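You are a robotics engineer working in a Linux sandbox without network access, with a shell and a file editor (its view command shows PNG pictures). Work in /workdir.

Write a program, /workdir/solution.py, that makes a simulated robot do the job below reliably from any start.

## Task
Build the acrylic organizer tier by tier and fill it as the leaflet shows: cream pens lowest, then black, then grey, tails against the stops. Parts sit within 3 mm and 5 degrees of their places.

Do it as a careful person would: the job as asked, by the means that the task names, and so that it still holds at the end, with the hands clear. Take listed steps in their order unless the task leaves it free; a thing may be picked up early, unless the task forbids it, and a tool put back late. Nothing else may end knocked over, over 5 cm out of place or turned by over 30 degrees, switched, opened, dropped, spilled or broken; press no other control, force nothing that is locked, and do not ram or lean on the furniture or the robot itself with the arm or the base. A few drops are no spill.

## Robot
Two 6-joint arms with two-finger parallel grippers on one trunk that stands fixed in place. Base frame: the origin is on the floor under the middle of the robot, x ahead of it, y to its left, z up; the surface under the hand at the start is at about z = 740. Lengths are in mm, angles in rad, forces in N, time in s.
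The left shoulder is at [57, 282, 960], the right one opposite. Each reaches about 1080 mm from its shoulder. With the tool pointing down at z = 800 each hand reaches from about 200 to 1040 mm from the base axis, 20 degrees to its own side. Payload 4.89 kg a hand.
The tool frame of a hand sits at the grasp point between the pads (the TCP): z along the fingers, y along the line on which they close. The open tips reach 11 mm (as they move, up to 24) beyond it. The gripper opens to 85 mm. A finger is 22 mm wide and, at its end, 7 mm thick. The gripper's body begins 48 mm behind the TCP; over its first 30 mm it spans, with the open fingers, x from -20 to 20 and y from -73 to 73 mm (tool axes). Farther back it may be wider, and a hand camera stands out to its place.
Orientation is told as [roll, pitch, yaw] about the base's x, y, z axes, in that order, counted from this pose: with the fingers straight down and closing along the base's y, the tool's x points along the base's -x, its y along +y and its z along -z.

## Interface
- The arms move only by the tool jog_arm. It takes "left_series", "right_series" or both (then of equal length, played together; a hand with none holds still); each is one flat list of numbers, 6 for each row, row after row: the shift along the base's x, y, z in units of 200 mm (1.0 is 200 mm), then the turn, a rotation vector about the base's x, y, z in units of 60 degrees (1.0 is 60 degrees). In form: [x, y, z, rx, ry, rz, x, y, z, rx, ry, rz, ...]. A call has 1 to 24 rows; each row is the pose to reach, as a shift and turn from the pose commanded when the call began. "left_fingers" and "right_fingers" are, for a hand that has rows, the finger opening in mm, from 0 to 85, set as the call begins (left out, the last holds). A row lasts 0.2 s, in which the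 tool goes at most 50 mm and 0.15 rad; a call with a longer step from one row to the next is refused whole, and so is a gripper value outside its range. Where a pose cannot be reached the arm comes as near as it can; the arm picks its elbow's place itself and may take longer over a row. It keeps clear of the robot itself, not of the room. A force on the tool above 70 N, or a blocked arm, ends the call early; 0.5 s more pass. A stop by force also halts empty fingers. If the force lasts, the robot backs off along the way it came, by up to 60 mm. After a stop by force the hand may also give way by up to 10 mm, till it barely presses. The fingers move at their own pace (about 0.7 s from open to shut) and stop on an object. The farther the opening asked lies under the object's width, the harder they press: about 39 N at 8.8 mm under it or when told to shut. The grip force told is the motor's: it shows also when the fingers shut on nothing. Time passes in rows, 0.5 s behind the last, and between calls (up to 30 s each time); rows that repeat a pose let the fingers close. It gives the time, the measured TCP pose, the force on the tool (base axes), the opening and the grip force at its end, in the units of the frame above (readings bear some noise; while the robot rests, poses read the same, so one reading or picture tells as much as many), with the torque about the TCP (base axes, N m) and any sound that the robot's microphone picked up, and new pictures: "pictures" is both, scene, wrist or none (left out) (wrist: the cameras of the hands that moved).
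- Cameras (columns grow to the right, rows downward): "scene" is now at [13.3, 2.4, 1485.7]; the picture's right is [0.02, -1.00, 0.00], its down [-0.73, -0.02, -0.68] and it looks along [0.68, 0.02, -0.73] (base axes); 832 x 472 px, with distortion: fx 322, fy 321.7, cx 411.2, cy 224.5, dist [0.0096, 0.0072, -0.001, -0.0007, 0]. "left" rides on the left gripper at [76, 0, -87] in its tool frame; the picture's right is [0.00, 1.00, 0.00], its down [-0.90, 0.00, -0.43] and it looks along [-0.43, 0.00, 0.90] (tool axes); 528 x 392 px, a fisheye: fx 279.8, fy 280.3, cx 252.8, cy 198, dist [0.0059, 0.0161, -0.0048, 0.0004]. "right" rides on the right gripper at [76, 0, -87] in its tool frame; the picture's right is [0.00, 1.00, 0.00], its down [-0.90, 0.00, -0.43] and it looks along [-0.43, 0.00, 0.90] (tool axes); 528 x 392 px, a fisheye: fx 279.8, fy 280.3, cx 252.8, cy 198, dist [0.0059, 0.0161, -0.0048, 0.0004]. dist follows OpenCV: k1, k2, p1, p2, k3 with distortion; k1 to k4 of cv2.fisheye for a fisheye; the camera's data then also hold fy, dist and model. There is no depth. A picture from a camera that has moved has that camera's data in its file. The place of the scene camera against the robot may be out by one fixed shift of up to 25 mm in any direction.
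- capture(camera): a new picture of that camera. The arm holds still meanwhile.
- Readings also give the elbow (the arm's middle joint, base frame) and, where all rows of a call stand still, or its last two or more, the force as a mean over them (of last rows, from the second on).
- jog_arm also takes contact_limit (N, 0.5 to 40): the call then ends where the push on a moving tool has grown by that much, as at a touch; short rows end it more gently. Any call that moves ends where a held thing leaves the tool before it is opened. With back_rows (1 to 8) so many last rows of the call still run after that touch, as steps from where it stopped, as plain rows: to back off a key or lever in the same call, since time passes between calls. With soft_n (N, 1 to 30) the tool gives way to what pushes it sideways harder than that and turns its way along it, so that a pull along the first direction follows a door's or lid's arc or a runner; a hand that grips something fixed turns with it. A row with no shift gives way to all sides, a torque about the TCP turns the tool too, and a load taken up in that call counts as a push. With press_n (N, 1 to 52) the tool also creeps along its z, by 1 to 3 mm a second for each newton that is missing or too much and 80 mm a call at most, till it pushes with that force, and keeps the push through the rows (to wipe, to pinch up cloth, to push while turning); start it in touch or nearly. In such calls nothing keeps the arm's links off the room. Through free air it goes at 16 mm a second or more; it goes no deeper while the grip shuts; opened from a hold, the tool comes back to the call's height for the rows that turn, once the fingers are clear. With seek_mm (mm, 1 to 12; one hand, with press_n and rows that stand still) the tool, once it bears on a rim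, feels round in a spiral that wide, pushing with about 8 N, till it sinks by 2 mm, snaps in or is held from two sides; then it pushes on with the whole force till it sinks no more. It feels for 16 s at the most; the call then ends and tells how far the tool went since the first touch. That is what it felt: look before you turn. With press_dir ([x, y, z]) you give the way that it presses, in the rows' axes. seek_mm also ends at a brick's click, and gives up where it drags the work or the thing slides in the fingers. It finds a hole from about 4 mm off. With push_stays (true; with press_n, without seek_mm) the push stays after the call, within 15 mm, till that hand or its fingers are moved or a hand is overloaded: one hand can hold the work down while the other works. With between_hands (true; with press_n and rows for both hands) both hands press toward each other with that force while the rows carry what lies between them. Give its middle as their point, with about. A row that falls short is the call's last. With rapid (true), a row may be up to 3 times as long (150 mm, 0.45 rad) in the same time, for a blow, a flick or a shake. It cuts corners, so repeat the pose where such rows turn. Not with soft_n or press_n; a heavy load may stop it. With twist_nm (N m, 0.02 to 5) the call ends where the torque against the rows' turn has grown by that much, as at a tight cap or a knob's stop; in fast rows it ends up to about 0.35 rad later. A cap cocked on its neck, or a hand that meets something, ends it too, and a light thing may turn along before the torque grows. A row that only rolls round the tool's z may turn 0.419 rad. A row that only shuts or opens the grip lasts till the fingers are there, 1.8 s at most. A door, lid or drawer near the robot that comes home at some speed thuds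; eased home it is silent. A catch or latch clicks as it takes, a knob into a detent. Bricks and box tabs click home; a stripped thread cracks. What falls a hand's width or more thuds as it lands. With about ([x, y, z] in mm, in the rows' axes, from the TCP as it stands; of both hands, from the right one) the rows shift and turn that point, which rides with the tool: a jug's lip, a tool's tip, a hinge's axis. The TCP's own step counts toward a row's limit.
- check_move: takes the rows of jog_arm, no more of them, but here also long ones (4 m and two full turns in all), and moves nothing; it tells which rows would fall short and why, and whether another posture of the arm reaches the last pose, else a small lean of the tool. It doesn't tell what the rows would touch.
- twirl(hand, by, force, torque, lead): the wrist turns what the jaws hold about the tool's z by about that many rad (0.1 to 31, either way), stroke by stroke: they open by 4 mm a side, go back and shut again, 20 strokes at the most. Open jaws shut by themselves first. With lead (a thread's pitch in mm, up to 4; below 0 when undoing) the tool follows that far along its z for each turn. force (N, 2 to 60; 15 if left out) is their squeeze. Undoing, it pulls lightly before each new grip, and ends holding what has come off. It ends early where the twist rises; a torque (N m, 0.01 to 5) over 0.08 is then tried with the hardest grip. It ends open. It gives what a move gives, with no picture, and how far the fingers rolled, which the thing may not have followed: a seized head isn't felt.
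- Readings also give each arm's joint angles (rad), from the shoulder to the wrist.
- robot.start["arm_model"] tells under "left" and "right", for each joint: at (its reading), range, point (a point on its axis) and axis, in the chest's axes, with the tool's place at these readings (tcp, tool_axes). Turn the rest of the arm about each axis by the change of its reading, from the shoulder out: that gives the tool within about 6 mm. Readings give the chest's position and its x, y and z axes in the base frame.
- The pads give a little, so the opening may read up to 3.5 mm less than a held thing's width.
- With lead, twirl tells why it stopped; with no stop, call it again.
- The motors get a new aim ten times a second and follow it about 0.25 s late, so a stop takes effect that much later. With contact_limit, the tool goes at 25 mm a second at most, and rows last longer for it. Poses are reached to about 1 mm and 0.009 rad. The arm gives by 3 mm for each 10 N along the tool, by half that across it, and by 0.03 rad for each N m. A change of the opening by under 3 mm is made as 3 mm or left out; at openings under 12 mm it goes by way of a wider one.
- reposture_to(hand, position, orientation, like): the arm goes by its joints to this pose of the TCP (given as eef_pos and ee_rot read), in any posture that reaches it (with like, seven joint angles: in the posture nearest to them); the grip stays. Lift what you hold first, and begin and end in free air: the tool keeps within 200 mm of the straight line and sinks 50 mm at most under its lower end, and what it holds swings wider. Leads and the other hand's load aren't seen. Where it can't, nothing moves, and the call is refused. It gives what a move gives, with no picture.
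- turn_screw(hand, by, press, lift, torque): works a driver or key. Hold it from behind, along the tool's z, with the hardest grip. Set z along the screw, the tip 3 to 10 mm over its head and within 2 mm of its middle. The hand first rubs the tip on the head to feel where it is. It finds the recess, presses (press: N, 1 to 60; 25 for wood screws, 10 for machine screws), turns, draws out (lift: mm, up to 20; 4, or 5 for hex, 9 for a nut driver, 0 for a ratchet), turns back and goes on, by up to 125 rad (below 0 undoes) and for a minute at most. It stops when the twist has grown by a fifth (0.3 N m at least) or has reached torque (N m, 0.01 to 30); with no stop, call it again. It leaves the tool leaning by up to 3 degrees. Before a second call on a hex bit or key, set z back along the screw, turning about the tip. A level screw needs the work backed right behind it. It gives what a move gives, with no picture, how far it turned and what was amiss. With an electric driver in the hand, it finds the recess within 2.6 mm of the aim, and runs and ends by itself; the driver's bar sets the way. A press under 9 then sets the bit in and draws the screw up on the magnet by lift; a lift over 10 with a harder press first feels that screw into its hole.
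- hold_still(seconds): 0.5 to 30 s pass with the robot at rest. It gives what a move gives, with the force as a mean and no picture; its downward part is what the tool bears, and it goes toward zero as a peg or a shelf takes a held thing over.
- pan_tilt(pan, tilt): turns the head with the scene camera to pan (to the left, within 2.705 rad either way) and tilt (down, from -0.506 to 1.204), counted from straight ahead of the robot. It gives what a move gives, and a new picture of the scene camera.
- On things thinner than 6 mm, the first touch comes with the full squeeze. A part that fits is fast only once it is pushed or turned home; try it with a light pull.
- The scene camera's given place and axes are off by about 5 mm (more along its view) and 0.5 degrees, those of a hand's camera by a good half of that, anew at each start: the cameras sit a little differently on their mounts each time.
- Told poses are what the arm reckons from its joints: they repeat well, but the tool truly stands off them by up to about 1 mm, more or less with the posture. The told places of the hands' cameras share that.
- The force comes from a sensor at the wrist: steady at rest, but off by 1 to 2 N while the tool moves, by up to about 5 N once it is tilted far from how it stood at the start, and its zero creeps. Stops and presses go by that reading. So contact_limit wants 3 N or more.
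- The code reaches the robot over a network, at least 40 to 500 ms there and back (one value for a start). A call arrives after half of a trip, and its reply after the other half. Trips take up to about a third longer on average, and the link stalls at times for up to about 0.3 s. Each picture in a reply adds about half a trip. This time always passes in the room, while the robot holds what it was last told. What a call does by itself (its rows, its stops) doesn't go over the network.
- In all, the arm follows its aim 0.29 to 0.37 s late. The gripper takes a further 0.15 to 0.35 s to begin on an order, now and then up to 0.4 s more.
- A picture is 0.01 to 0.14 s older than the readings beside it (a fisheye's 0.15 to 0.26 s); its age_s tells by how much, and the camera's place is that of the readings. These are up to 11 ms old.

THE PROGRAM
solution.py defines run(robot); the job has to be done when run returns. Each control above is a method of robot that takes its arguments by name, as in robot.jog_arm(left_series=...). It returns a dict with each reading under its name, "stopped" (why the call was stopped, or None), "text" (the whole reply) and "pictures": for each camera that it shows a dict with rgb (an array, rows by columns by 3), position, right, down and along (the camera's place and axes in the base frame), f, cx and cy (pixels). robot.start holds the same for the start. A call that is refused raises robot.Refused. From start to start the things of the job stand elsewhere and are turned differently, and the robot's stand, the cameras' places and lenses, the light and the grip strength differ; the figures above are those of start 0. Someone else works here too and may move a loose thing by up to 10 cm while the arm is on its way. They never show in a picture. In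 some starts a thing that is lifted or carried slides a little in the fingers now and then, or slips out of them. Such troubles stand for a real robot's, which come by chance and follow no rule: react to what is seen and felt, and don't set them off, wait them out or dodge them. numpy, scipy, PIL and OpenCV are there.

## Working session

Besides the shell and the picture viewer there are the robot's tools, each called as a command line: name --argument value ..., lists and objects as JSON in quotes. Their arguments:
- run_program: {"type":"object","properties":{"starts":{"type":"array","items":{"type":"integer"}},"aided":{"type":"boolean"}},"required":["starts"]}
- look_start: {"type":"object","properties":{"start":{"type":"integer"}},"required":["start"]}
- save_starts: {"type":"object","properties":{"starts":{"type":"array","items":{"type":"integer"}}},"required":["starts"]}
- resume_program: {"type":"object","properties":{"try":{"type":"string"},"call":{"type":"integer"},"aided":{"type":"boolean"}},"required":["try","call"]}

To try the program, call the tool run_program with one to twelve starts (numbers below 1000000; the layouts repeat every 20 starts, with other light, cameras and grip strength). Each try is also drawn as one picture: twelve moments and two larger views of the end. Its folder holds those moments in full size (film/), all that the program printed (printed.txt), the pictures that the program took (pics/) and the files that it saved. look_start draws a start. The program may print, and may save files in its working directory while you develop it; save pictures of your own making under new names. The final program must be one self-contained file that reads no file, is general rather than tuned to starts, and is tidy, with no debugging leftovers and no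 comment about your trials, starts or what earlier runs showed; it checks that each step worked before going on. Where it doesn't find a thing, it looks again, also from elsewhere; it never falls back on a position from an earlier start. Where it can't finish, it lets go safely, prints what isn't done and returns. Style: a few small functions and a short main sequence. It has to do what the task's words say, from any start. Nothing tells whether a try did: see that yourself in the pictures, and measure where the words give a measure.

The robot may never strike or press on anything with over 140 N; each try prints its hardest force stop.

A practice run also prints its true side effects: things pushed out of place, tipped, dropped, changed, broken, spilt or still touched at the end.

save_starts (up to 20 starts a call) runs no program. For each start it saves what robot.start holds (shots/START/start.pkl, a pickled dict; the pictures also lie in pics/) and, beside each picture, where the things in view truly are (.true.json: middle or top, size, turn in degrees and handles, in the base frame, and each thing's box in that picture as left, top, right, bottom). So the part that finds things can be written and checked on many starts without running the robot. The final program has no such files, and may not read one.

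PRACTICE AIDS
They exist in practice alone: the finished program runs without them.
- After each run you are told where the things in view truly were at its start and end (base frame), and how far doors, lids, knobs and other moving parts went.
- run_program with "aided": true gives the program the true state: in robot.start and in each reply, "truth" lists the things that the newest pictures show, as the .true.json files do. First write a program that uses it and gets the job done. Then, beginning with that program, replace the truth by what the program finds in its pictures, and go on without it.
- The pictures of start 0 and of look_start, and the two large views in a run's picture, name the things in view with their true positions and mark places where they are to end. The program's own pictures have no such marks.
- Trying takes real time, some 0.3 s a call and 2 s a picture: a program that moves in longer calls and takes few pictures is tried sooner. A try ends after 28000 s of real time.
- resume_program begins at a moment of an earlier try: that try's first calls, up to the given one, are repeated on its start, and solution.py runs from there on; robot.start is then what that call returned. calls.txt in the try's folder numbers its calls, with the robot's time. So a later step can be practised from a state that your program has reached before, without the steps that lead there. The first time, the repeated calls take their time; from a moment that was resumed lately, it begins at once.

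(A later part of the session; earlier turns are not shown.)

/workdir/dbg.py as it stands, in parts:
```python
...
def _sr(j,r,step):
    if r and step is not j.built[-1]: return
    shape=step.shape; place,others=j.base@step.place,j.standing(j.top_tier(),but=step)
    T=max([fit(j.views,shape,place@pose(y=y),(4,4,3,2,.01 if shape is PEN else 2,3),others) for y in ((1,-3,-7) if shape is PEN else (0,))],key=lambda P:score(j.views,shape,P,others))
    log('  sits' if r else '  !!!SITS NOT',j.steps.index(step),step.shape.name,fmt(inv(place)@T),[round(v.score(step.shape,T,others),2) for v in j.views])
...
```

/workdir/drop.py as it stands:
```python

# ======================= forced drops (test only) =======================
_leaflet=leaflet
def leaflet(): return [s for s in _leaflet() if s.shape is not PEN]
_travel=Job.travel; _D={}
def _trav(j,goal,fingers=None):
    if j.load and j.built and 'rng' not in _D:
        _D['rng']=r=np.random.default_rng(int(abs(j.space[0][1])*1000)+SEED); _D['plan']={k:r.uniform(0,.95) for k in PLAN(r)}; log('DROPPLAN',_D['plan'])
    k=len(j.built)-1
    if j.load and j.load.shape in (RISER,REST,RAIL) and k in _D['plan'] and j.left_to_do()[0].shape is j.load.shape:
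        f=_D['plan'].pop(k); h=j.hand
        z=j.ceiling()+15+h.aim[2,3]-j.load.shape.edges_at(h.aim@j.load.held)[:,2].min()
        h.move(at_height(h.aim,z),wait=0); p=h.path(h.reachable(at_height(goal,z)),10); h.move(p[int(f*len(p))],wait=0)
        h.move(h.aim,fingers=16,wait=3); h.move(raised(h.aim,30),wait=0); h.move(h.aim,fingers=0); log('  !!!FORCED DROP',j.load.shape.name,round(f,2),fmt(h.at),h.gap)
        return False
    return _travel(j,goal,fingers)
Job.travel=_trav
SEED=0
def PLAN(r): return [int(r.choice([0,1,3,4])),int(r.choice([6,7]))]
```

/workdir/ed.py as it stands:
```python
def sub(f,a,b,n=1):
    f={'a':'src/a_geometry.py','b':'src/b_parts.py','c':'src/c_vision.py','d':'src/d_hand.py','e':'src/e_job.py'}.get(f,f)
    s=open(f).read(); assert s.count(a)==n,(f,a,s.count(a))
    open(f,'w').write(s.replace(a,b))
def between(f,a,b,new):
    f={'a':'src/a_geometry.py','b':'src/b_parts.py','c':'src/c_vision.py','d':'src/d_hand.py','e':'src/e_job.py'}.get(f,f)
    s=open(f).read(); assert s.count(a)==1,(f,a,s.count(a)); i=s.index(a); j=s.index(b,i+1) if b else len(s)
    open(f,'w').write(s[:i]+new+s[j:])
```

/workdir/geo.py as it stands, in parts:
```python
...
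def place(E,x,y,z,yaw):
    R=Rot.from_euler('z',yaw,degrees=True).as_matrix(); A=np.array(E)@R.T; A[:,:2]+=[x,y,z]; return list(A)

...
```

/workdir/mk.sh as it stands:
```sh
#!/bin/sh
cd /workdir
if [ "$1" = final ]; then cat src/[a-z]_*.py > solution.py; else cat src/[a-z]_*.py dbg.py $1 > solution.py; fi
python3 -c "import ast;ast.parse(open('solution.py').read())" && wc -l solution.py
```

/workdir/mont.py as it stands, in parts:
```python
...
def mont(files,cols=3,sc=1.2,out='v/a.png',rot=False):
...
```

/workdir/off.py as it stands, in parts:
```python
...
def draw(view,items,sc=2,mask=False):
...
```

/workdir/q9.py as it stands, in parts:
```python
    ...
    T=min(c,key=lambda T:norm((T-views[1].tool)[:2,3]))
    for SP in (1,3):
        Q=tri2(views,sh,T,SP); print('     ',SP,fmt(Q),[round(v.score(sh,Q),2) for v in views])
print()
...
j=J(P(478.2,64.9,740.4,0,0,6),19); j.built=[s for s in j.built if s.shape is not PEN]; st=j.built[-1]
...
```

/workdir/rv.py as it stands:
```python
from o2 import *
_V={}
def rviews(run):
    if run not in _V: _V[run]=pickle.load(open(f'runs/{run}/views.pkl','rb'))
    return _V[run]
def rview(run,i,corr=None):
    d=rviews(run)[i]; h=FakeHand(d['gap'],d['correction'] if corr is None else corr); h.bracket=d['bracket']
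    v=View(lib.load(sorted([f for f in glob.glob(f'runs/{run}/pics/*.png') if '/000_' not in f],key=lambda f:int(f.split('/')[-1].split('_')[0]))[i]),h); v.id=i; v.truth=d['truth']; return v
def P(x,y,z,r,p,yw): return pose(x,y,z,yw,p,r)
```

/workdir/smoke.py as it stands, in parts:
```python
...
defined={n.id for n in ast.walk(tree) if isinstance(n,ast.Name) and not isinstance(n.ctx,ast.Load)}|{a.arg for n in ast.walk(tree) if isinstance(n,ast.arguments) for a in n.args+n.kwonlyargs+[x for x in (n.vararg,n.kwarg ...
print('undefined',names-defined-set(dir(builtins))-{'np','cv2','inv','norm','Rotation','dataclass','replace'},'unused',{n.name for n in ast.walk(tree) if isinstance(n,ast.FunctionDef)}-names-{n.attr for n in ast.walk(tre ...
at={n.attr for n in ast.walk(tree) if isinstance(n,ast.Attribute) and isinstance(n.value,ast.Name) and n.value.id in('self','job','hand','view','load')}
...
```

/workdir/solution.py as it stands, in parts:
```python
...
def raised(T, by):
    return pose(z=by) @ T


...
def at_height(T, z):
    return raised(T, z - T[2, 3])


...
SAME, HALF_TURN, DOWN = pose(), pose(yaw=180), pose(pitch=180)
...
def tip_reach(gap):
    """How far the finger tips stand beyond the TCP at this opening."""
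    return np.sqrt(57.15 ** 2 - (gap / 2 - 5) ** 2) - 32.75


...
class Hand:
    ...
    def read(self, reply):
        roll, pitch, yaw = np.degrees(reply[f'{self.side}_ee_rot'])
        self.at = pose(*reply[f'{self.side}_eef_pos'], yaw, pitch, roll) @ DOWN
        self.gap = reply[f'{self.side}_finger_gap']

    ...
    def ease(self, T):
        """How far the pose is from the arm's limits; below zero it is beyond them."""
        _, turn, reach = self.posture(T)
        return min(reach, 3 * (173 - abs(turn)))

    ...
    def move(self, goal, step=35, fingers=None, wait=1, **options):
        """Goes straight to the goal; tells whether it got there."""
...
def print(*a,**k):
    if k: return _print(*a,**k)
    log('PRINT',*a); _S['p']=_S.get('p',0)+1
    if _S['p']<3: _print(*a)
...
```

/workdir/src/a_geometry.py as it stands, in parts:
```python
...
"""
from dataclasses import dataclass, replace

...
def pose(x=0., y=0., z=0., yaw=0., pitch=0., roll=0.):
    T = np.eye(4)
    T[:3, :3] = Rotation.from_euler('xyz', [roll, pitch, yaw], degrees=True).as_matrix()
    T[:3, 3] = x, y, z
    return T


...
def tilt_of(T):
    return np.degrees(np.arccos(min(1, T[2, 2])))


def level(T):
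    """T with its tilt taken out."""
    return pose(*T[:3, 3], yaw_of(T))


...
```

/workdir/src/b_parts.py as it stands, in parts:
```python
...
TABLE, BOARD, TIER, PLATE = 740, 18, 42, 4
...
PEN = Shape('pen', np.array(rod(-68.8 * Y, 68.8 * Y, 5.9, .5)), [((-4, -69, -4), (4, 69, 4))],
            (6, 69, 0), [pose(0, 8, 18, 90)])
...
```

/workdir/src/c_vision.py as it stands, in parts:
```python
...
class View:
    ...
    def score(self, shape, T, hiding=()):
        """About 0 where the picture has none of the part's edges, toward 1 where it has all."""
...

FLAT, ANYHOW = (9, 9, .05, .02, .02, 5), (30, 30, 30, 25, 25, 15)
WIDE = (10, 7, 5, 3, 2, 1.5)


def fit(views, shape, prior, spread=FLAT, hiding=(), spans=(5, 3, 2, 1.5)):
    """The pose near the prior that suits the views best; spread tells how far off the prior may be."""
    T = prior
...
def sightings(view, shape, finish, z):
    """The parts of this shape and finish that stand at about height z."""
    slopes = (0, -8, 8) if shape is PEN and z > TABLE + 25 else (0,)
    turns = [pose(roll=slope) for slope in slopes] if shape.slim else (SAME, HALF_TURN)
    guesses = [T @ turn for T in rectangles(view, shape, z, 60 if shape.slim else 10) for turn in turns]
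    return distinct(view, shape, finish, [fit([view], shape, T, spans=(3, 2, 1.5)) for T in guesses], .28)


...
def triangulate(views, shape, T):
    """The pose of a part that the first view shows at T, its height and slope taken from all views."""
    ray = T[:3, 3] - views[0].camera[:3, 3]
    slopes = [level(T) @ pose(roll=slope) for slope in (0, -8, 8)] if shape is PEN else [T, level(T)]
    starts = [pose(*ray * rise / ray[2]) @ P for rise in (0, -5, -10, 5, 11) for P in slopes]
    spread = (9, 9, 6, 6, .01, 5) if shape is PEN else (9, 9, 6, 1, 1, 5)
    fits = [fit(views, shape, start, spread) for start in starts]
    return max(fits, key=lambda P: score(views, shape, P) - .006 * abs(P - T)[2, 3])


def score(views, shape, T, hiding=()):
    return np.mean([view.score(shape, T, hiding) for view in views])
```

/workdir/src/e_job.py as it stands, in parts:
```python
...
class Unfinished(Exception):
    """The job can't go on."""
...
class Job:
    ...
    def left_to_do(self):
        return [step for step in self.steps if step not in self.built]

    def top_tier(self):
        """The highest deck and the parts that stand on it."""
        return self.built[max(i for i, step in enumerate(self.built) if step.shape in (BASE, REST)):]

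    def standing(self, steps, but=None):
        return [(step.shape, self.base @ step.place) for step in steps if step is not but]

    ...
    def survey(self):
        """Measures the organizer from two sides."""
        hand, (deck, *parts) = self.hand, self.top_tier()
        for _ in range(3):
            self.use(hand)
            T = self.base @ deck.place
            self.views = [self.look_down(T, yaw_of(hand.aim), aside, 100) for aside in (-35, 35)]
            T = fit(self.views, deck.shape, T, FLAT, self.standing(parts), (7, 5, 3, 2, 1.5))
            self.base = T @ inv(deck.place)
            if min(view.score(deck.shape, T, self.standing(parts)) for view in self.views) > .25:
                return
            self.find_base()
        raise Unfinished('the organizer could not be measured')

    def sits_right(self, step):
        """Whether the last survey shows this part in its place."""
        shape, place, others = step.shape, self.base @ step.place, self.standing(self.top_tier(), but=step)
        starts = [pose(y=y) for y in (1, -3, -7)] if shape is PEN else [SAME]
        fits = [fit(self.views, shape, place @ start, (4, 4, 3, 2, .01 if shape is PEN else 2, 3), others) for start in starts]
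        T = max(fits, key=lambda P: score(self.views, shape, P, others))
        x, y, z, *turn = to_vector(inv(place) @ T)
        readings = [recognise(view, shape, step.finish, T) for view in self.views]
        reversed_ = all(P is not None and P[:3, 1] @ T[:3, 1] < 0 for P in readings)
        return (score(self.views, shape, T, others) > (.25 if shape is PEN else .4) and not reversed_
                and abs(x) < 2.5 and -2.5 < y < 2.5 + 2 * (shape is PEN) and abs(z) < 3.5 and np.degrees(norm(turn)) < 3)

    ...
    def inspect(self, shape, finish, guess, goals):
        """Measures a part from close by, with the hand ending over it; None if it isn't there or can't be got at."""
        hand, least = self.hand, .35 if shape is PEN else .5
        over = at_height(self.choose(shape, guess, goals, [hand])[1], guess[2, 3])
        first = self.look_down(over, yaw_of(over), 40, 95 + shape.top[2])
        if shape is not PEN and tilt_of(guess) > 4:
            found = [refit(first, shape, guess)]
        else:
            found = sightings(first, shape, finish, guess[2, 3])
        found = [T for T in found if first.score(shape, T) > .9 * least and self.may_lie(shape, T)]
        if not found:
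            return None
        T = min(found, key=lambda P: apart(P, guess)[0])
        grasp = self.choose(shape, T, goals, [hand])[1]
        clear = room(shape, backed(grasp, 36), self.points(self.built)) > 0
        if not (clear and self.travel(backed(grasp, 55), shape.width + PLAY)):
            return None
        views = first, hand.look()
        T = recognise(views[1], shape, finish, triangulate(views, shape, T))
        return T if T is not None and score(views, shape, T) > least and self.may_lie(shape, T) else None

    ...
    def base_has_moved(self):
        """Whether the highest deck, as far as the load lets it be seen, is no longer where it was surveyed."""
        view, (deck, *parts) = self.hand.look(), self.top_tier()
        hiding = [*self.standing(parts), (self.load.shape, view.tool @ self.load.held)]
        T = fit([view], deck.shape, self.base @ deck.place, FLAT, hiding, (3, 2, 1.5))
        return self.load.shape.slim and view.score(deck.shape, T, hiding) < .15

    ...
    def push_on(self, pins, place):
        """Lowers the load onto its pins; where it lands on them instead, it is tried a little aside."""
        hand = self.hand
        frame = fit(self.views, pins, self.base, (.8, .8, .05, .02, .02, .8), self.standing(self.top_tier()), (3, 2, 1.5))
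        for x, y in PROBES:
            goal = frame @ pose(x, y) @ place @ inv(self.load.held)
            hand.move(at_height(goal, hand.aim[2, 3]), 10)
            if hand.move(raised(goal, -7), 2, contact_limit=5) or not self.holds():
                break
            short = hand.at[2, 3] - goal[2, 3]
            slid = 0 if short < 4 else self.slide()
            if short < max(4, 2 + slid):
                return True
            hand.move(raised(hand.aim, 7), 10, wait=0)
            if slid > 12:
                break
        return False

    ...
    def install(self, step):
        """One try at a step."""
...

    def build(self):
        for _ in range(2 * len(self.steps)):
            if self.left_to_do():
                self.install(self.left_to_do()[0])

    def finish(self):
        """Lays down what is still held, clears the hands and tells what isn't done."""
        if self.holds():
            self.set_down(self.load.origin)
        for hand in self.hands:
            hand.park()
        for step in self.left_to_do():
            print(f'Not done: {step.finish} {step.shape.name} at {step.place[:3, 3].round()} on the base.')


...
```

```bash
cd /workdir && python3 - <<'E'
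from ed import *
between('c',"    slopes = [level(T) @ pose(roll=slope) for slope in (0, -8, 8)] if shape is PEN","def score(views",'''    slopes = [level(T) @ pose(roll=slope) for slope in SLOPES] + [T] * int(shape is not PEN and tilt_of(T) > 1)
    spread, leaning = ((9, 9, 6, 6, .01, 5), 0) if shape is PEN else ((9, 9, 6, 3, 1, 5), .01)
    fits = [fit(views, shape, pose(*ray * rise / ray[2]) @ P, spread) for rise in (0, -5, -10, 5, 11) for P in slopes]
    return max(fits, key=lambda P: score(views, shape, P) - .006 * abs(P - T)[2, 3] - leaning * min(tilt_of(P), 4))


''')
sub('c',"    slopes = (0, -8, 8) if shape is PEN and z > TABLE + 25 else (0,)","    slopes = SLOPES if shape is PEN and z > TABLE + 25 else (0,)")
sub('c','''FLAT, ANYHOW = (9, 9, .05, .02, .02, 5), (30, 30, 30, 25, 25, 15)
WIDE = (10, 7, 5, 3, 2, 1.5)


def fit(views, shape, prior, spread=FLAT, hiding=(), spans=(5, 3, 2, 1.5)):''','''FLAT, ANYHOW = (9, 9, .05, .02, .02, 5), (30, 30, 30, 25, 25, 15)
NARROW, MEDIUM, WIDE = (3, 2, 1.5), (5, 3, 2, 1.5), (10, 7, 5, 3, 2, 1.5)
SLOPES = 0, -8, 8


def fit(views, shape, prior, spread=FLAT, hiding=(), spans=MEDIUM):''')
sub('c',"spans=(3, 2, 1.5))","spans=NARROW)")
sub('e',"FLAT, hiding, (3, 2, 1.5))","FLAT, hiding, NARROW)")
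sub('e',"self.standing(self.top_tier()), (3, 2, 1.5))","self.standing(self.top_tier()), NARROW)")
sub('e',"self.standing(parts), (7, 5, 3, 2, 1.5))","self.standing(parts), (7, *MEDIUM))")
sub('e',"""        fits = [fit(self.views, shape, place @ start, (4, 4, 3, 2, .01 if shape is PEN else 2, 3), others) for start in starts]
""","""        spread = 4, 4, 3, 2, .01 if shape is PEN else 2, 3
        fits = [fit(self.views, shape, place @ start, spread, others, spans) for start in starts for spans in (NARROW, MEDIUM)]
""")
sub('e',"first.score(shape, T) > .9 * least and","first.score(shape, T) > .36 and")
sub('e',"        hand, least = self.hand, .35 if shape is PEN else .5","        hand, least = self.hand, .36 if shape is PEN else .5")
between('e',"    def build(self):","    def finish(self):",'''    def build(self):
        tries = Counter()
        while self.left_to_do():
            step = self.left_to_do()[0]
            tries[step] += 1
            if tries[step] > 7:
                raise Unfinished(f'a {step.finish} {step.shape.name} could not be put in its place')
            self.install(step)

''')
sub('a',"from dataclasses import","from collections import Counter\nfrom dataclasses import")
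sub('smoke.py',"'replace'}","'replace','Counter'}")
sub('dbg.py',"fit(j.views,shape,place@pose(y=y),(4,4,3,2,.01 if shape is PEN else 2,3),others) for y in ((1,-3,-7) if shape is PEN else (0,))]","fit(j.views,shape,place@pose(y=y),(4,4,3,2,.01 if shape is PEN else 2,3),others,sp) for sp in (NARROW,MEDIUM) for y in ((1,-3,-7) if shape is PEN else (0,))]")
sub('drop.py',"return [int(r.choice([0,1,3,4])),int(r.choice([6,7]))]","return [int(r.choice([2,5]))]")
E
python3 smoke.py | tail -2; sed -i 's/Q=tri2(views,sh,T,SP)/Q=triangulate(views,sh,T)/; s/for SP in (1,3)/for SP in (1,)/' q9.py; python3 q9.py | head -10; ./mk.sh drop.py
```

```text
undefined set() unused {'run', '__init__'}
attrs? set()
019_start3004 81 [([485.58, 86.21, 744.0, 0.0, -0.0, 27.33], 0.46)]
      1 [483.19, 90.44, 748.51, 7.15, -1.51, 28.93] [0.76, 0.83]
019_start3004 142 [([484.22, 86.75, 744.0, 0.0, 0.0, 27.45], 0.45)]
      1 [481.92, 91.26, 748.03, 7.36, -1.58, 29.02] [0.79, 0.83]
018_start4018 121 [([557.45, 417.31, 744.0, -0.0, -0.0, 86.61], 0.78)]
      1 [557.55, 417.38, 744.0, -0.28, -0.05, 86.65] [0.78, 0.88]
019_start3010 115 [([592.05, 197.32, 744.0, 0.0, -0.0, 82.74], 0.85), ([504.89, 113.23, 744.0, -0.0, 0.0, 97.52], 0.71)]
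      1 [592.51, 197.08, 743.13, -0.7, -0.01, 82.81] [0.86, 0.85]
018_start4013 110 [([660.13, 471.88, 744.0, 0.0, 0.0, -86.93], 0.71)]
      1 [660.13, 471.9, 744.58, 0.76, 0.1, -86.86] [0.71, 0.84]
1173 solution.py
```

run_program --starts '[3012,3013,3014,3015,3016,3017]' --aided true

```text
start 3012: the program ran to its end; ended at 1866 s after 679 calls; force stops 0; side effects: none; picture: runs/020_start3012/film.png
truly, at the start (base frame, mm): organizer base middle [539.0, 38.0, 760.0], turned 19.0 degrees; sign pen middle [472.0, -195.0, 756.0], turned 90.0 degrees; sign pen middle [628.0, -112.0, 756.0], turned -90.0 degrees; sign pen middle [627.0, -252.0, 756.0], turned 90.0 degrees; sign pen middle [472.0, -139.0, 756.0], turned 90.0 degrees; acrylic riser middle [449.0, 309.0, 769.0], turned -96.0 degrees; acrylic riser middle [585.0, 295.0, 769.0], turned -96.0 degrees; acrylic pen rest middle [461.0, 417.0, 757.0], turned -96.0 degrees; technical pen middle [472.0, -111.0, 756.0], turned 90.0 degrees; technical pen middle [628.0, -168.0, 756.0], turned 90.0 degrees; technical pen middle [472.0, -223.0, 756.0], turned -90.0 degrees; technical pen middle [628.0, -224.0, 756.0], turned 90.0 degrees; acrylic riser middle [446.0, 273.0, 769.0], turned -96.0 degrees; acrylic riser middle [581.0, 259.0, 769.0], turned -96.0 degrees; acrylic pen rest middle [596.0, 402.0, 757.0], turned -96.0 degrees; calligraphy pen middle [472.0, -167.0, 756.0], turned 90.0 degrees
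truly, at the end (base frame, mm): organizer base middle [539.0, 38.0, 760.0], turned 19.0 degrees; sign pen middle [472.0, -195.0, 756.0], turned 90.0 degrees; sign pen middle [628.0, -112.0, 756.0], turned -90.0 degrees; sign pen middle [627.0, -252.0, 756.0], turned 90.0 degrees; sign pen middle [472.0, -139.0, 756.0], turned 90.0 degrees; acrylic riser middle [473.0, 15.0, 825.0], turned 19.0 degrees; acrylic riser middle [606.0, 60.0, 783.0], turned -161.0 degrees; acrylic pen rest middle [539.0, 37.0, 851.0], turned 19.0 degrees; technical pen middle [472.0, -111.0, 756.0], turned 90.0 degrees; technical pen middle [628.0, -168.0, 756.0], turned 90.0 degrees; technical pen middle [472.0, -223.0, 756.0], turned -90.0 degrees; technical pen middle [628.0, -224.0, 756.0], turned 90.0 degrees; acrylic riser middle [606.0, 60.0, 825.0], turned 19.0 degrees; acrylic riser middle [473.0, 16.0, 783.0], turned -161.0 degrees; acrylic pen rest middle [539.0, 38.0, 809.0], turned 19.0 degrees; calligraphy pen middle [472.0, -167.0, 756.0], turned 90.0 degrees
Stopped: a wood rail could not be put in its place.
Not done: wood rail at [ 70.   0. 102.] on the base.

start 3013: the program ran to its end; ended at 668 s after 323 calls; force stops 0; side effects: none; picture: runs/020_start3013/film.png
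truly, at the start (base frame, mm): organizer base middle [541.0, 113.0, 760.0], turned 88.0 degrees; sign pen middle [502.0, -144.0, 756.0], turned 89.0 degrees; sign pen middle [659.0, -62.0, 756.0], turned -91.0 degrees; sign pen middle [657.0, -202.0, 756.0], turned 89.0 degrees; sign pen middle [502.0, -88.0, 756.0], turned 89.0 degrees; acrylic riser middle [531.0, 357.0, 769.0], turned -87.0 degrees; acrylic riser middle [666.0, 364.0, 769.0], turned -87.0 degrees; acrylic pen rest middle [524.0, 464.0, 757.0], turned -87.0 degrees; technical pen middle [503.0, -60.0, 756.0], turned 89.0 degrees; technical pen middle [658.0, -118.0, 756.0], turned 89.0 degrees; technical pen middle [501.0, -172.0, 756.0], turned -91.0 degrees; technical pen middle [657.0, -174.0, 756.0], turned 89.0 degrees; acrylic riser middle [533.0, 321.0, 769.0], turned -87.0 degrees; acrylic riser middle [668.0, 329.0, 769.0], turned -87.0 degrees; acrylic pen rest middle [660.0, 472.0, 757.0], turned -87.0 degrees; calligraphy pen middle [502.0, -116.0, 756.0], turned 89.0 degrees
truly, at the end (base frame, mm): organizer base middle [541.0, 113.0, 760.0], turned 88.0 degrees; sign pen middle [502.0, -144.0, 756.0], turned 89.0 degrees; sign pen middle [659.0, -62.0, 756.0], turned -91.0 degrees; sign pen middle [657.0, -202.0, 756.0], turned 89.0 degrees; sign pen middle [502.0, -88.0, 756.0], turned 89.0 degrees; acrylic riser middle [538.0, 44.0, 825.0], turned -91.0 degrees; acrylic riser middle [542.0, 183.0, 825.0], turned -91.0 degrees; acrylic pen rest middle [541.0, 113.0, 809.0], turned 88.0 degrees; technical pen middle [503.0, -60.0, 756.0], turned 89.0 degrees; technical pen middle [658.0, -118.0, 756.0], turned 89.0 degrees; technical pen middle [501.0, -172.0, 756.0], turned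 -91.0 degrees; technical pen middle [657.0, -174.0, 756.0], turned 89.0 degrees; acrylic riser middle [539.0, 43.0, 783.0], turned -92.0 degrees; acrylic riser middle [542.0, 183.0, 783.0], turned -91.0 degrees; acrylic pen rest middle [540.0, 113.0, 851.0], turned 89.0 degrees; calligraphy pen middle [502.0, -116.0, 756.0], turned 89.0 degrees

start 3014: the program ran to its end; ended at 618 s after 302 calls; force stops 0; side effects: none; picture: runs/020_start3014/film.png
truly, at the start (base frame, mm): organizer base middle [525.0, -22.0, 760.0], turned -166.0 degrees; sign pen middle [464.0, -270.0, 756.0], turned 91.0 degrees; sign pen middle [618.0, -183.0, 756.0], turned -89.0 degrees; sign pen middle [620.0, -323.0, 756.0], turned 91.0 degrees; sign pen middle [463.0, -214.0, 756.0], turned 91.0 degrees; acrylic riser middle [476.0, 271.0, 769.0], turned -93.0 degrees; acrylic riser middle [611.0, 265.0, 769.0], turned -93.0 degrees; acrylic pen rest middle [480.0, 379.0, 757.0], turned -93.0 degrees; technical pen middle [462.0, -186.0, 756.0], turned 91.0 degrees; technical pen middle [619.0, -239.0, 756.0], turned 91.0 degrees; technical pen middle [464.0, -298.0, 756.0], turned -89.0 degrees; technical pen middle [620.0, -295.0, 756.0], turned 91.0 degrees; acrylic riser middle [474.0, 235.0, 769.0], turned -93.0 degrees; acrylic riser middle [610.0, 229.0, 769.0], turned -93.0 degrees; acrylic pen rest middle [616.0, 373.0, 757.0], turned -93.0 degrees; calligraphy pen middle [463.0, -242.0, 756.0], turned 91.0 degrees
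truly, at the end (base frame, mm): organizer base middle [525.0, -22.0, 760.0], turned -167.0 degrees; sign pen middle [464.0, -270.0, 756.0], turned 91.0 degrees; sign pen middle [618.0, -183.0, 756.0], turned -89.0 degrees; sign pen middle [620.0, -323.0, 756.0], turned 91.0 degrees; sign pen middle [463.0, -214.0, 756.0], turned 91.0 degrees; acrylic riser middle [457.0, -37.0, 825.0], turned 13.0 degrees; acrylic riser middle [594.0, -7.0, 825.0], turned 12.0 degrees; acrylic pen rest middle [525.0, -22.0, 851.0], turned -168.0 degrees; technical pen middle [462.0, -186.0, 756.0], turned 91.0 degrees; technical pen middle [619.0, -239.0, 756.0], turned 91.0 degrees; technical pen middle [464.0, -298.0, 756.0], turned -89.0 degrees; technical pen middle [620.0, -295.0, 756.0], turned 91.0 degrees; acrylic riser middle [457.0, -38.0, 783.0], turned 13.0 degrees; acrylic riser middle [594.0, -6.0, 783.0], turned 13.0 degrees; acrylic pen rest middle [526.0, -22.0, 809.0], turned -167.0 degrees; calligraphy pen middle [463.0, -242.0, 756.0], turned 91.0 degrees

start 3015: the program ran to its end; ended at 585 s after 255 calls; force stops 0; side effects: none; picture: runs/020_start3015/film.png
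truly, at the start (base frame, mm): organizer base middle [620.0, -52.0, 760.0], turned 175.0 degrees; sign pen middle [472.0, -302.0, 756.0], turned 90.0 degrees; sign pen middle [628.0, -217.0, 756.0], turned -90.0 degrees; sign pen middle [629.0, -357.0, 756.0], turned 90.0 degrees; sign pen middle [472.0, -246.0, 756.0], turned 90.0 degrees; acrylic riser middle [467.0, 220.0, 769.0], turned -93.0 degrees; acrylic riser middle [602.0, 214.0, 769.0], turned -93.0 degrees; acrylic pen rest middle [472.0, 328.0, 757.0], turned -93.0 degrees; technical pen middle [472.0, -218.0, 756.0], turned 90.0 degrees; technical pen middle [628.0, -273.0, 756.0], turned 90.0 degrees; technical pen middle [473.0, -330.0, 756.0], turned -90.0 degrees; technical pen middle [628.0, -329.0, 756.0], turned 90.0 degrees; acrylic riser middle [465.0, 184.0, 769.0], turned -93.0 degrees; acrylic riser middle [601.0, 178.0, 769.0], turned -93.0 degrees; acrylic pen rest middle [608.0, 321.0, 757.0], turned -93.0 degrees; calligraphy pen middle [472.0, -274.0, 756.0], turned 90.0 degrees
truly, at the end (base frame, mm): organizer base middle [620.0, -52.0, 760.0], turned 175.0 degrees; sign pen middle [472.0, -302.0, 756.0], turned 90.0 degrees; sign pen middle [628.0, -217.0, 756.0], turned -90.0 degrees; sign pen middle [629.0, -357.0, 756.0], turned 90.0 degrees; sign pen middle [472.0, -246.0, 756.0], turned 90.0 degrees; acrylic riser middle [551.0, -46.0, 825.0], turned -5.0 degrees; acrylic riser middle [690.0, -59.0, 825.0], turned -5.0 degrees; acrylic pen rest middle [621.0, -53.0, 851.0], turned 175.0 degrees; technical pen middle [472.0, -218.0, 756.0], turned 90.0 degrees; technical pen middle [628.0, -273.0, 756.0], turned 90.0 degrees; technical pen middle [473.0, -330.0, 756.0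], turned -90.0 degrees; technical pen middle [628.0, -329.0, 756.0], turned 90.0 degrees; acrylic riser middle [551.0, -46.0, 783.0], turned -5.0 degrees; acrylic riser middle [690.0, -58.0, 783.0], turned -5.0 degrees; acrylic pen rest middle [621.0, -52.0, 809.0], turned 175.0 degrees; calligraphy pen middle [472.0, -274.0, 756.0], turned 90.0 degrees

start 3016: the program ran to its end; ended at 520 s after 248 calls; force stops 0; side effects: none; picture: runs/020_start3016/film.png
truly, at the start (base frame, mm): organizer base middle [644.0, 68.0, 760.0], turned -22.0 degrees; sign pen middle [561.0, -184.0, 756.0], turned 85.0 degrees; sign pen middle [724.0, -115.0, 756.0], turned -95.0 degrees; sign pen middle [711.0, -255.0, 756.0], turned 85.0 degrees; sign pen middle [566.0, -128.0, 756.0], turned 85.0 degrees; acrylic riser middle [558.0, 309.0, 769.0], turned -86.0 degrees; acrylic riser middle [694.0, 319.0, 769.0], turned -86.0 degrees; acrylic pen rest middle [551.0, 417.0, 757.0], turned -86.0 degrees; technical pen middle [569.0, -101.0, 756.0], turned 85.0 degrees; technical pen middle [719.0, -171.0, 756.0], turned 85.0 degrees; technical pen middle [559.0, -212.0, 756.0], turned -95.0 degrees; technical pen middle [714.0, -227.0, 756.0], turned 85.0 degrees; acrylic riser middle [561.0, 273.0, 769.0], turned -86.0 degrees; acrylic riser middle [696.0, 283.0, 769.0], turned -86.0 degrees; acrylic pen rest middle [686.0, 426.0, 757.0], turned -86.0 degrees; calligraphy pen middle [564.0, -156.0, 756.0], turned 85.0 degrees
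truly, at the end (base frame, mm): organizer base middle [644.0, 68.0, 760.0], turned -22.0 degrees; sign pen middle [561.0, -184.0, 756.0], turned 85.0 degrees; sign pen middle [724.0, -115.0, 756.0], turned -95.0 degrees; sign pen middle [711.0, -255.0, 756.0], turned 85.0 degrees; sign pen middle [566.0, -128.0, 756.0], turned 85.0 degrees; acrylic riser middle [580.0, 94.0, 825.0], turned 159.0 degrees; acrylic riser middle [710.0, 42.0, 825.0], turned 159.0 degrees; acrylic pen rest middle [645.0, 68.0, 851.0], turned -21.0 degrees; technical pen middle [569.0, -101.0, 756.0], turned 85.0 degrees; technical pen middle [719.0, -171.0, 756.0], turned 85.0 degrees; technical pen middle [559.0, -212.0, 756.0], turned -95.0 degrees; technical pen middle [714.0, -227.0, 756.0], turned 85.0 degrees; acrylic riser middle [579.0, 94.0, 783.0], turned 158.0 degrees; acrylic riser middle [709.0, 42.0, 783.0], turned 158.0 degrees; acrylic pen rest middle [645.0, 68.0, 809.0], turned -22.0 degrees; calligraphy pen middle [564.0, -156.0, 756.0], turned 85.0 degrees

start 3017: the program ran to its end; ended at 1089 s after 440 calls; force stops 0; side effects: none; picture: runs/020_start3017/film.png
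truly, at the start (base frame, mm): organizer base middle [616.0, 74.0, 760.0], turned 137.0 degrees; sign pen middle [622.0, -187.0, 756.0], turned 90.0 degrees; sign pen middle [778.0, -103.0, 756.0], turned -90.0 degrees; sign pen middle [778.0, -243.0, 756.0], turned 90.0 degrees; sign pen middle [622.0, -131.0, 756.0], turned 90.0 degrees; acrylic riser middle [628.0, 308.0, 769.0], turned -86.0 degrees; acrylic riser middle [763.0, 318.0, 769.0], turned -86.0 degrees; acrylic pen rest middle [620.0, 416.0, 757.0], turned -86.0 degrees; technical pen middle [622.0, -103.0, 756.0], turned 90.0 degrees; technical pen middle [778.0, -159.0, 756.0], turned 90.0 degrees; technical pen middle [622.0, -215.0, 756.0], turned -90.0 degrees; technical pen middle [778.0, -215.0, 756.0], turned 90.0 degrees; acrylic riser middle [630.0, 272.0, 769.0], turned -86.0 degrees; acrylic riser middle [766.0, 282.0, 769.0], turned -86.0 degrees; acrylic pen rest middle [756.0, 426.0, 757.0], turned -86.0 degrees; calligraphy pen middle [622.0, -159.0, 756.0], turned 90.0 degrees
truly, at the end (base frame, mm): organizer base middle [665.0, 50.0, 760.0], turned 136.0 degrees; sign pen middle [622.0, -187.0, 756.0], turned 90.0 degrees; sign pen middle [778.0, -103.0, 756.0], turned -90.0 degrees; sign pen middle [778.0, -243.0, 756.0], turned 90.0 degrees; sign pen middle [622.0, -131.0, 756.0], turned 90.0 degrees; acrylic riser middle [615.0, 98.0, 783.0], turned -44.0 degrees; acrylic riser middle [615.0, 97.0, 825.0], turned 136.0 degrees; acrylic pen rest middle [665.0, 49.0, 809.0], turned 136.0 degrees; technical pen middle [622.0, -103.0, 756.0], turned 90.0 degrees; technical pen middle [778.0, -159.0, 756.0], turned 90.0 degrees; technical pen middle [622.0, -215.0, 756.0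], turned -90.0 degrees; technical pen middle [778.0, -215.0, 756.0], turned 90.0 degrees; acrylic riser middle [716.0, 1.0, 783.0], turned -44.0 degrees; acrylic riser middle [715.0, 0.0, 825.0], turned -44.0 degrees; acrylic pen rest middle [665.0, 49.0, 851.0], turned 136.0 degrees; calligraphy pen middle [622.0, -159.0, 756.0], turned 90.0 degrees
```

```bash
cd /workdir; python3 summ.py 020 120 | grep -v -E "final off|REJECT|slide"; awk '/STEP 7/,0' runs/020_start3012/log.txt | grep -E "!!!|uneven|hand_over|STEP|  pick|STOP touch|  seat|set_down|tri v|stray|loose" | grep -v "\[\]" | cut -c1-150 | head -36
```

```text
== 020_start3012 installs 16 [' 1865 END real 1573']
     99 s2 !!!FORCED DROP pen rest 0.05 430.1 392.6 899.2 -179.8 0.0 91.1 0.0
     99 s2 !!!SEAT FAILED 46.6 359.7 73.6 -0.0 0.2 -107.3 0.0 stops 0
    214 s3 !!!PICK FAILED l 53.2 None
   NOT DONE 1
== 020_start3013 installs 10 ['  668 END real 710']
    168 s5 NOTE heard thud
    170 s5 !!!FORCED DROP pen rest 0.37 604.7 331.6 941.4 -179.8 -0.1 161.6 0.0
    170 s5 !!!SEAT FAILED 257.2 -69.0 73.8 0.5 0.4 -106.7 0.0 stops 0
    279 s7 !!!PICK FAILED l 27.3 None
== 020_start3014 installs 9 ['  618 END real 649']
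     50 s0 seat 0.4 -0.0 0.4 0.3 0.4 0.0 12.0 stops 2
    101 s2 !!!FORCED DROP pen rest 0.86 524.1 65.6 898.8 179.9 0.1 23.3 0.0
    101 s2 !!!SEAT FAILED -25.2 -45.9 73.1 0.2 -0.0 10.1 0.0 stops 0
    251 s6 seat -0.2 -1.0 0.5 0.1 0.5 0.1 12.0 stops 6
== 020_start3015 installs 9 ['  585 END real 576']
     99 s2 !!!FORCED DROP pen rest 0.01 569.6 314.2 898.8 -179.8 -0.2 84.7 0.0
     99 s2 !!!SEAT FAILED 43.2 -358.8 73.5 0.2 0.1 89.9 0.0 stops 0
== 020_start3016 installs 9 ['  519 END real 557']
    169 s5 !!!FORCED DROP pen rest 0.17 531.3 349.4 941.1 179.9 0.2 105.0 0.0
    169 s5 !!!SEAT FAILED -176.8 243.5 73.7 0.2 -0.0 -53.3 0.0 stops 0
== 020_start3017 installs 10 [' 1088 END real 1071']
    108 s2 !!!FORCED DROP pen rest 0.66 655.4 190.0 899.1 -179.7 0.0 -117.9 0.0
    108 s2 !!!SEAT FAILED 141.2 -84.3 73.1 -0.1 -0.0 -74.2 0.0 stops 0
    311 s4 !!!PICK FAILED l 53.1 None
 420  1091 STEP 7 wood rail real 996
 422  1095   loose v 139 l [(455, -127, 744, 0.5), (440, 214, 744, 0.58), (438, 228, 744, 0.52)]
 430  1115   !!!REJECT 455.8 -127.9 744.0 0.0 -0.0 90.0
 442  1147   tri v [145, 146] 443.0 227.7 730.7 -4.1 -0.0 83.6 [0.71, 0.62]
 442  1147   !!!REJECT 440.3 214.1 744.0 0.0 0.0 83.5
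 448  1160   tri v [147, 148] 441.3 228.1 730.6 -5.1 -0.4 83.8 [0.66, 0.49]
 448  1160   !!!REJECT 438.9 228.1 744.0 0.0 0.0 83.8
 451  1165   loose v 149 l [(439, 227, 744, 0.64)]
 456  1180   tri v [150, 151] 440.8 228.1 730.5 -5.0 -0.3 83.7 [0.65, 0.43]
 456  1180   !!!REJECT 439.8 228.0 744.0 0.0 0.0 83.9
 461  1192   loose v 153 l [(438, 212, 743, 0.57), (440, 226, 744, 0.67)]
 466  1207   tri v [154, 155] 443.3 227.5 729.5 -5.7 -0.0 83.6 [0.72, 0.64]
 466  1207   !!!REJECT 438.3 212.6 744.0 0.0 -0.0 83.7
 472  1220   tri v [156, 157] 420.0 232.6 751.3 -9.6 -0.2 85.6 [0.3, 0.42]
 472  1220   !!!REJECT 440.0 226.9 744.0 0.0 -0.0 83.9
 475  1225   loose v 158 l [(439, 220, 743, 0.67), (444, 236, 744, 0.48)]
 480  1240   tri v [159, 160] 442.2 213.3 731.1 -6.9 -0.0 84.3 [0.54, 0.49]
 480  1240   !!!REJECT 439.9 220.6 744.0 -0.0 0.0 83.9
 486  1254   tri v [161, 162] 440.7 215.7 734.8 -3.8 0.1 81.8 [0.55, 0.59]
 486  1254   !!!REJECT 444.1 236.6 744.0 0.0 -0.0 87.3
 491  1266   loose v 164 l [(440, 220, 744, 0.75)]
 496  1282   tri v [165, 166] 444.5 227.6 727.3 -4.9 -0.2 83.6 [0.67, 0.68]
 496  1282   !!!REJECT 440.5 220.1 744.0 0.0 0.0 86.9
 499  1287   loose v 167 l [(439, 219, 744, 0.55), (436, 233, 743, 0.49)]
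 504  1302   tri v [168, 169] 442.2 227.7 729.9 -5.4 -0.0 83.6 [0.71, 0.56]
 504  1302   !!!REJECT 439.5 219.8 744.0 -0.0 0.0 84.1
 510  1315   tri v [170, 171] 440.1 227.8 731.2 -4.1 0.4 83.7 [0.66, 0.48]
 510  1315   !!!REJECT 436.7 233.9 744.0 0.0 -0.0 83.7
 515  1327   loose v 173 l [(440, 221, 743, 0.7)]
 520  1342   tri v [174, 175] 442.7 227.8 731.1 -3.3 -0.2 83.7 [0.73, 0.64]
 520  1342   !!!REJECT 440.6 221.5 744.0 -0.0 -0.0 83.7
 524  1350   loose v 176 r [(440, 216, 744, 0.64)]
 534  1374   tri v [179, 180] 442.7 227.9 730.9 -4.3 -0.0 83.6 [0.72, 0.63]
 534  1374   !!!REJECT 440.7 216.0 744.0 -0.0 -0.0 83.5
 540  1389   loose v 182 r [(440, 216, 743, 0.64)]
 550  1413   tri v [185, 186] 443.0 227.5 730.6 -4.1 -0.0 83.6 [0.7, 0.66]
```

View /workdir/runs/020_start3012/film.png

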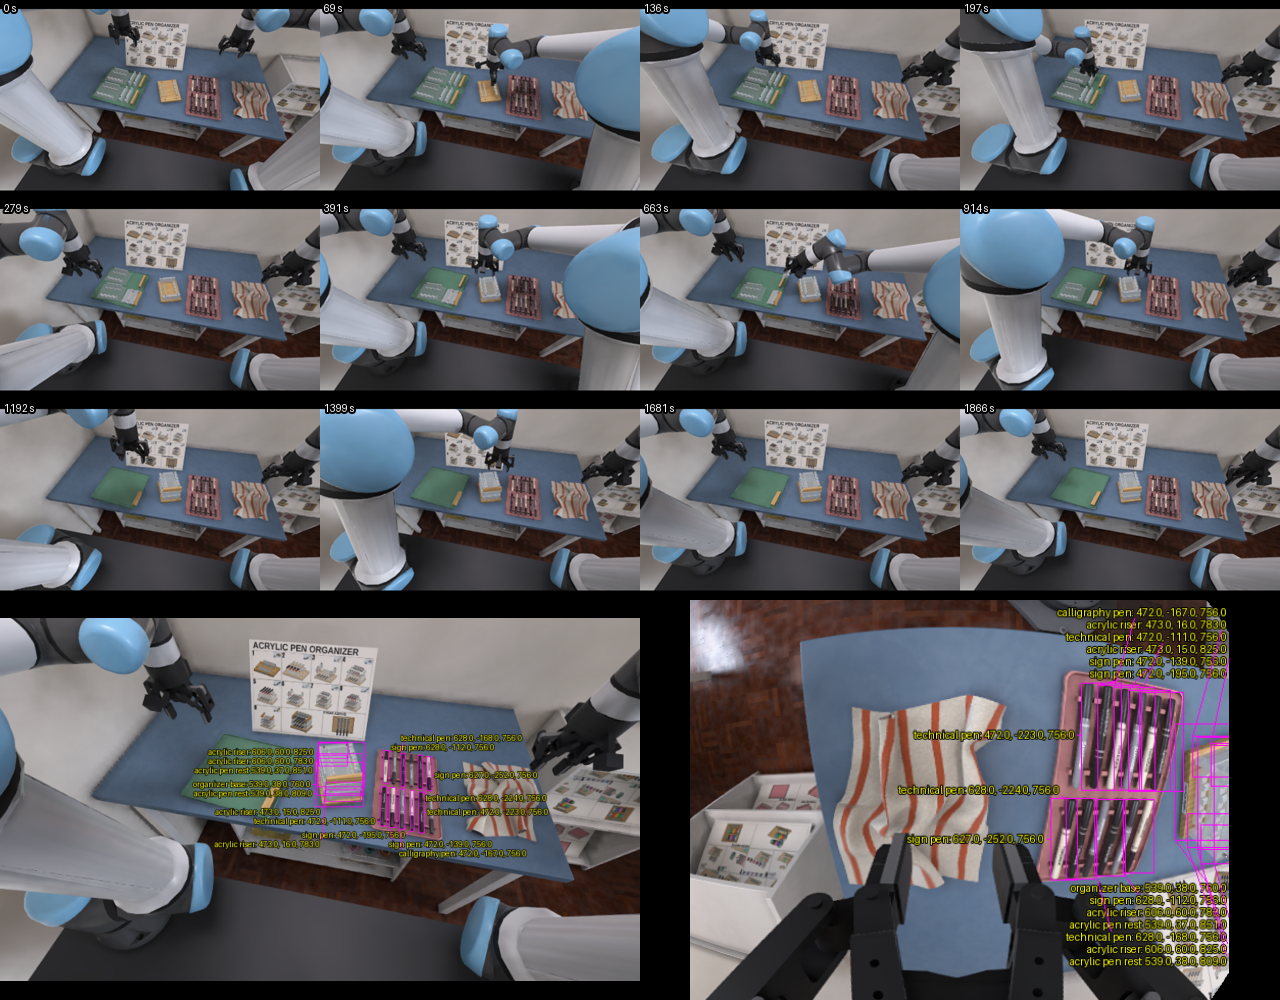

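```bash
cd /workdir && awk '$1>=550' runs/020_start3012/log.txt | grep -E "!!!|uneven|hand_over|STEP|  pick|STOP touch|  seat|set_down|tri v|stray" | grep -v "\[\]" | cut -c1-150 | head -24; cat > q7.py <<'E'
from rv import *
r='020_start3012'
ims=[draw(rview(r,i),[],sc=2) for i in (145,146)]
mont(ims,2,.7)
E
python3 q7.py
```

```text
 550  1413   tri v [185, 186] 443.0 227.5 730.6 -4.1 -0.0 83.6 [0.7, 0.66]
 550  1413   !!!REJECT 440.2 216.1 744.0 0.0 -0.0 83.4
 561  1440   stray v 190 l [('fallen rail', 438, 220, 777, 25, 0.72), ('rail', 433, 215, 799, 31, 0.7), ('rail', 433, 228, 797, 32, 0.67), ('rail', 48
 570  1483   tri v [193, 194] 439.0 222.5 754.2 -2.4 -0.1 -96.4 [0.7, 0.67]
 578  1498   !!!PICK FAILED l 30.8 None
 578  1498 STEP 7 wood rail real 1270
 581  1502   stray v 195 l [('fallen rail', 442, 228, 745, 9, 0.9), ('rail', 443, 238, 741, 43, 0.81), ('rail', 441, 222, 738, 41, 0.76), ('rail', 445
 586  1538   tri v [196, 197] 441.1 229.3 744.3 0.3 -0.3 -98.6 [0.83, 0.91]
 588  1543    STOP touch [462.5, 226.0, 774.4] 31.9 [-0.1, 0.6, 1.1]
 590  1547   !!!PICK FAILED l 38.8 None
 590  1547 STEP 7 wood rail real 1317
 593  1550   stray v 198 l [('fallen rail', 441, 230, 748, 10, 0.9), ('rail', 444, 238, 743, 43, 0.79), ('rail', 445, 224, 742, 13, 0.74), ('rail', 45
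 598  1587   tri v [199, 200] 441.5 229.5 744.5 0.6 0.3 81.5 [0.92, 0.92]
 600  1592    STOP touch [462.3, 226.1, 774.4] 31.5 [0.6, 1.1, 1.3]
 602  1595   !!!PICK FAILED l 38.8 None
 602  1595 STEP 7 wood rail real 1365
 605  1599   stray v 201 l [('fallen rail', 441, 229, 745, 8, 0.91), ('rail', 444, 238, 742, 43, 0.79), ('rail', 442, 222, 740, 40, 0.73)]
 610  1636   tri v [202, 203] 440.8 229.5 743.9 0.7 -0.3 -98.7 [0.89, 0.8]
 612  1641    STOP touch [420.3, 233.0, 774.4] 31.9 [0.9, 0.9, 2.1]
 614  1645   !!!PICK FAILED l 39.1 None
 614  1645 STEP 7 wood rail real 1413
 617  1648   stray v 204 l [('fallen rail', 441, 228, 746, 10, 0.91), ('rail', 443, 238, 741, 43, 0.81), ('rail', 441, 222, 738, 41, 0.76), ('rail', 4
 628  1699   tri v [207, 208] 442.3 230.9 742.5 1.1 -0.1 81.7 [0.91, 0.92]
 634  1714    STOP touch [420.3, 233.9, 774.1] 31.2 [0.7, 1.0, 2.3]
```

View /workdir/v/a.png

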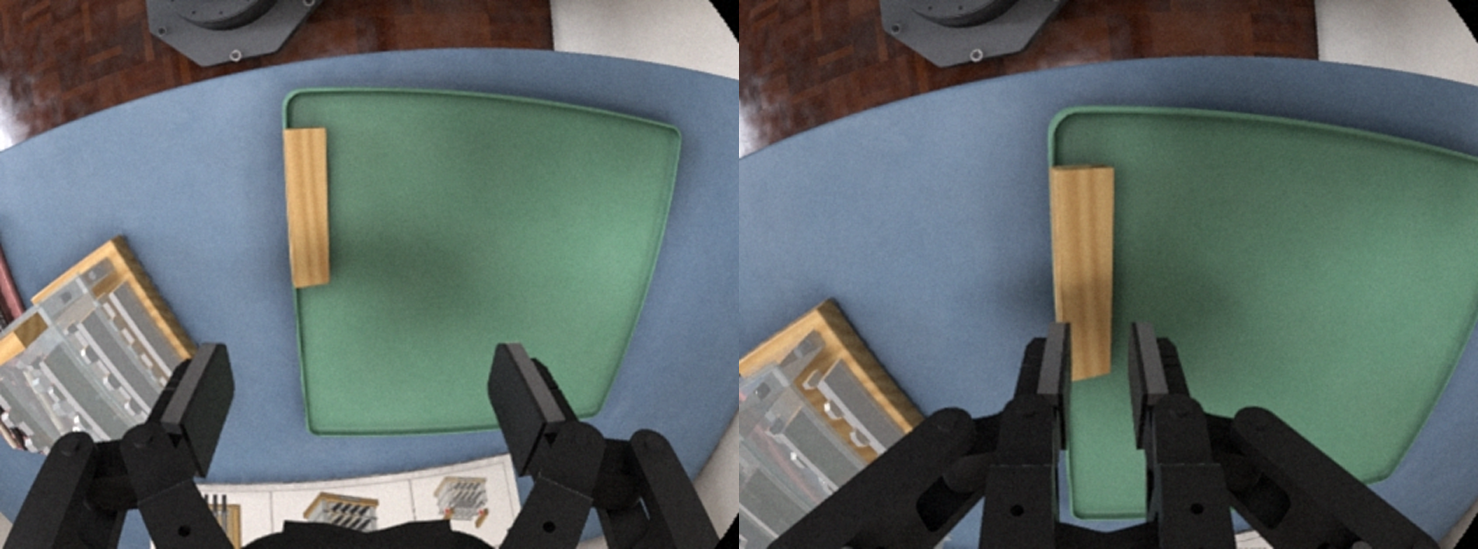

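```bash
cd /workdir && cat > tdrag.py <<'E'

def run(robot):
    class H(Hand):
        def __init__(s,robot):
            s.robot,s.side=robot,'left'; s.shoulder=np.array([57,282,960.]); s.sign=1; s.read(robot.start); s.aim=s.at; s.looks=1; s.correction=SAME
    h=H(robot); print(h.at[:3,3],h.gap)
    def shot():
        robot.capture(camera='left')
    T=pose(441.5,229.5,744.5,81.5)
    G=T@pose(0,0,12+tip_reach(0),90)@DOWN
    if h.ease(G)<h.ease(G@HALF_TURN): G=G@HALF_TURN
    h.move(raised(G,30),fingers=0); shot()
    print(h.move(raised(G,-6),3,contact_limit=6),h.at[:3,3])
    z=h.at[2,3]
    print(h.move(pose(0,20,-1.5)@h.aim,3),h.at[:3,3])
    print(robot.hold_still(seconds=.5)['left_ft_force'])
    h.move(at_height(pose(0,-20)@h.aim,raised(G,30)[2,3])) if 0 else h.move(raised(h.aim,30),10)
    h.move(raised(G,30)); shot()
E
cat src/[a-z]_*.py tdrag.py > solution.py
```

```text
(no output)
```

resume_program --try "020_start3012" --call 602

```text
start 3012: the program ran to its end; ended at 1609 s after 8 calls; force stops 0; side effects: none; picture: runs/021_start3012/film.png
truly, at the start (base frame, mm): organizer base middle [539.0, 38.0, 760.0], turned 19.0 degrees; sign pen middle [472.0, -195.0, 756.0], turned 90.0 degrees; sign pen middle [628.0, -112.0, 756.0], turned -90.0 degrees; sign pen middle [627.0, -252.0, 756.0], turned 90.0 degrees; sign pen middle [472.0, -139.0, 756.0], turned 90.0 degrees; acrylic riser middle [449.0, 309.0, 769.0], turned -96.0 degrees; acrylic riser middle [585.0, 295.0, 769.0], turned -96.0 degrees; acrylic pen rest middle [461.0, 417.0, 757.0], turned -96.0 degrees; technical pen middle [472.0, -111.0, 756.0], turned 90.0 degrees; technical pen middle [628.0, -168.0, 756.0], turned 90.0 degrees; technical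 pen middle [472.0, -223.0, 756.0], turned -90.0 degrees; technical pen middle [628.0, -224.0, 756.0], turned 90.0 degrees; acrylic riser middle [446.0, 273.0, 769.0], turned -96.0 degrees; acrylic riser middle [581.0, 259.0, 769.0], turned -96.0 degrees; acrylic pen rest middle [596.0, 402.0, 757.0], turned -96.0 degrees; calligraphy pen middle [472.0, -167.0, 756.0], turned 90.0 degrees
truly, at the end (base frame, mm): organizer base middle [539.0, 38.0, 760.0], turned 19.0 degrees; sign pen middle [472.0, -195.0, 756.0], turned 90.0 degrees; sign pen middle [628.0, -112.0, 756.0], turned -90.0 degrees; sign pen middle [627.0, -252.0, 756.0], turned 90.0 degrees; sign pen middle [472.0, -139.0, 756.0], turned 90.0 degrees; acrylic riser middle [473.0, 15.0, 825.0], turned 19.0 degrees; acrylic riser middle [606.0, 60.0, 783.0], turned -161.0 degrees; acrylic pen rest middle [539.0, 37.0, 851.0], turned 19.0 degrees; technical pen middle [472.0, -111.0, 756.0], turned 90.0 degrees; technical pen middle [628.0, -168.0, 756.0], turned 90.0 degrees; technical pen middle [472.0, -223.0, 756.0], turned -90.0 degrees; technical pen middle [628.0, -224.0, 756.0], turned 90.0 degrees; acrylic riser middle [606.0, 60.0, 825.0], turned 19.0 degrees; acrylic riser middle [473.0, 16.0, 783.0], turned -161.0 degrees; acrylic pen rest middle [539.0, 38.0, 809.0], turned 19.0 degrees; calligraphy pen middle [472.0, -167.0, 756.0], turned 90.0 degrees
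[462.2 226.1 819.4] 38.8
False [442.1 229.8 779.8]
True [441.7 250.1 779.5]
[-0.6, 0.8, 5.2]
```

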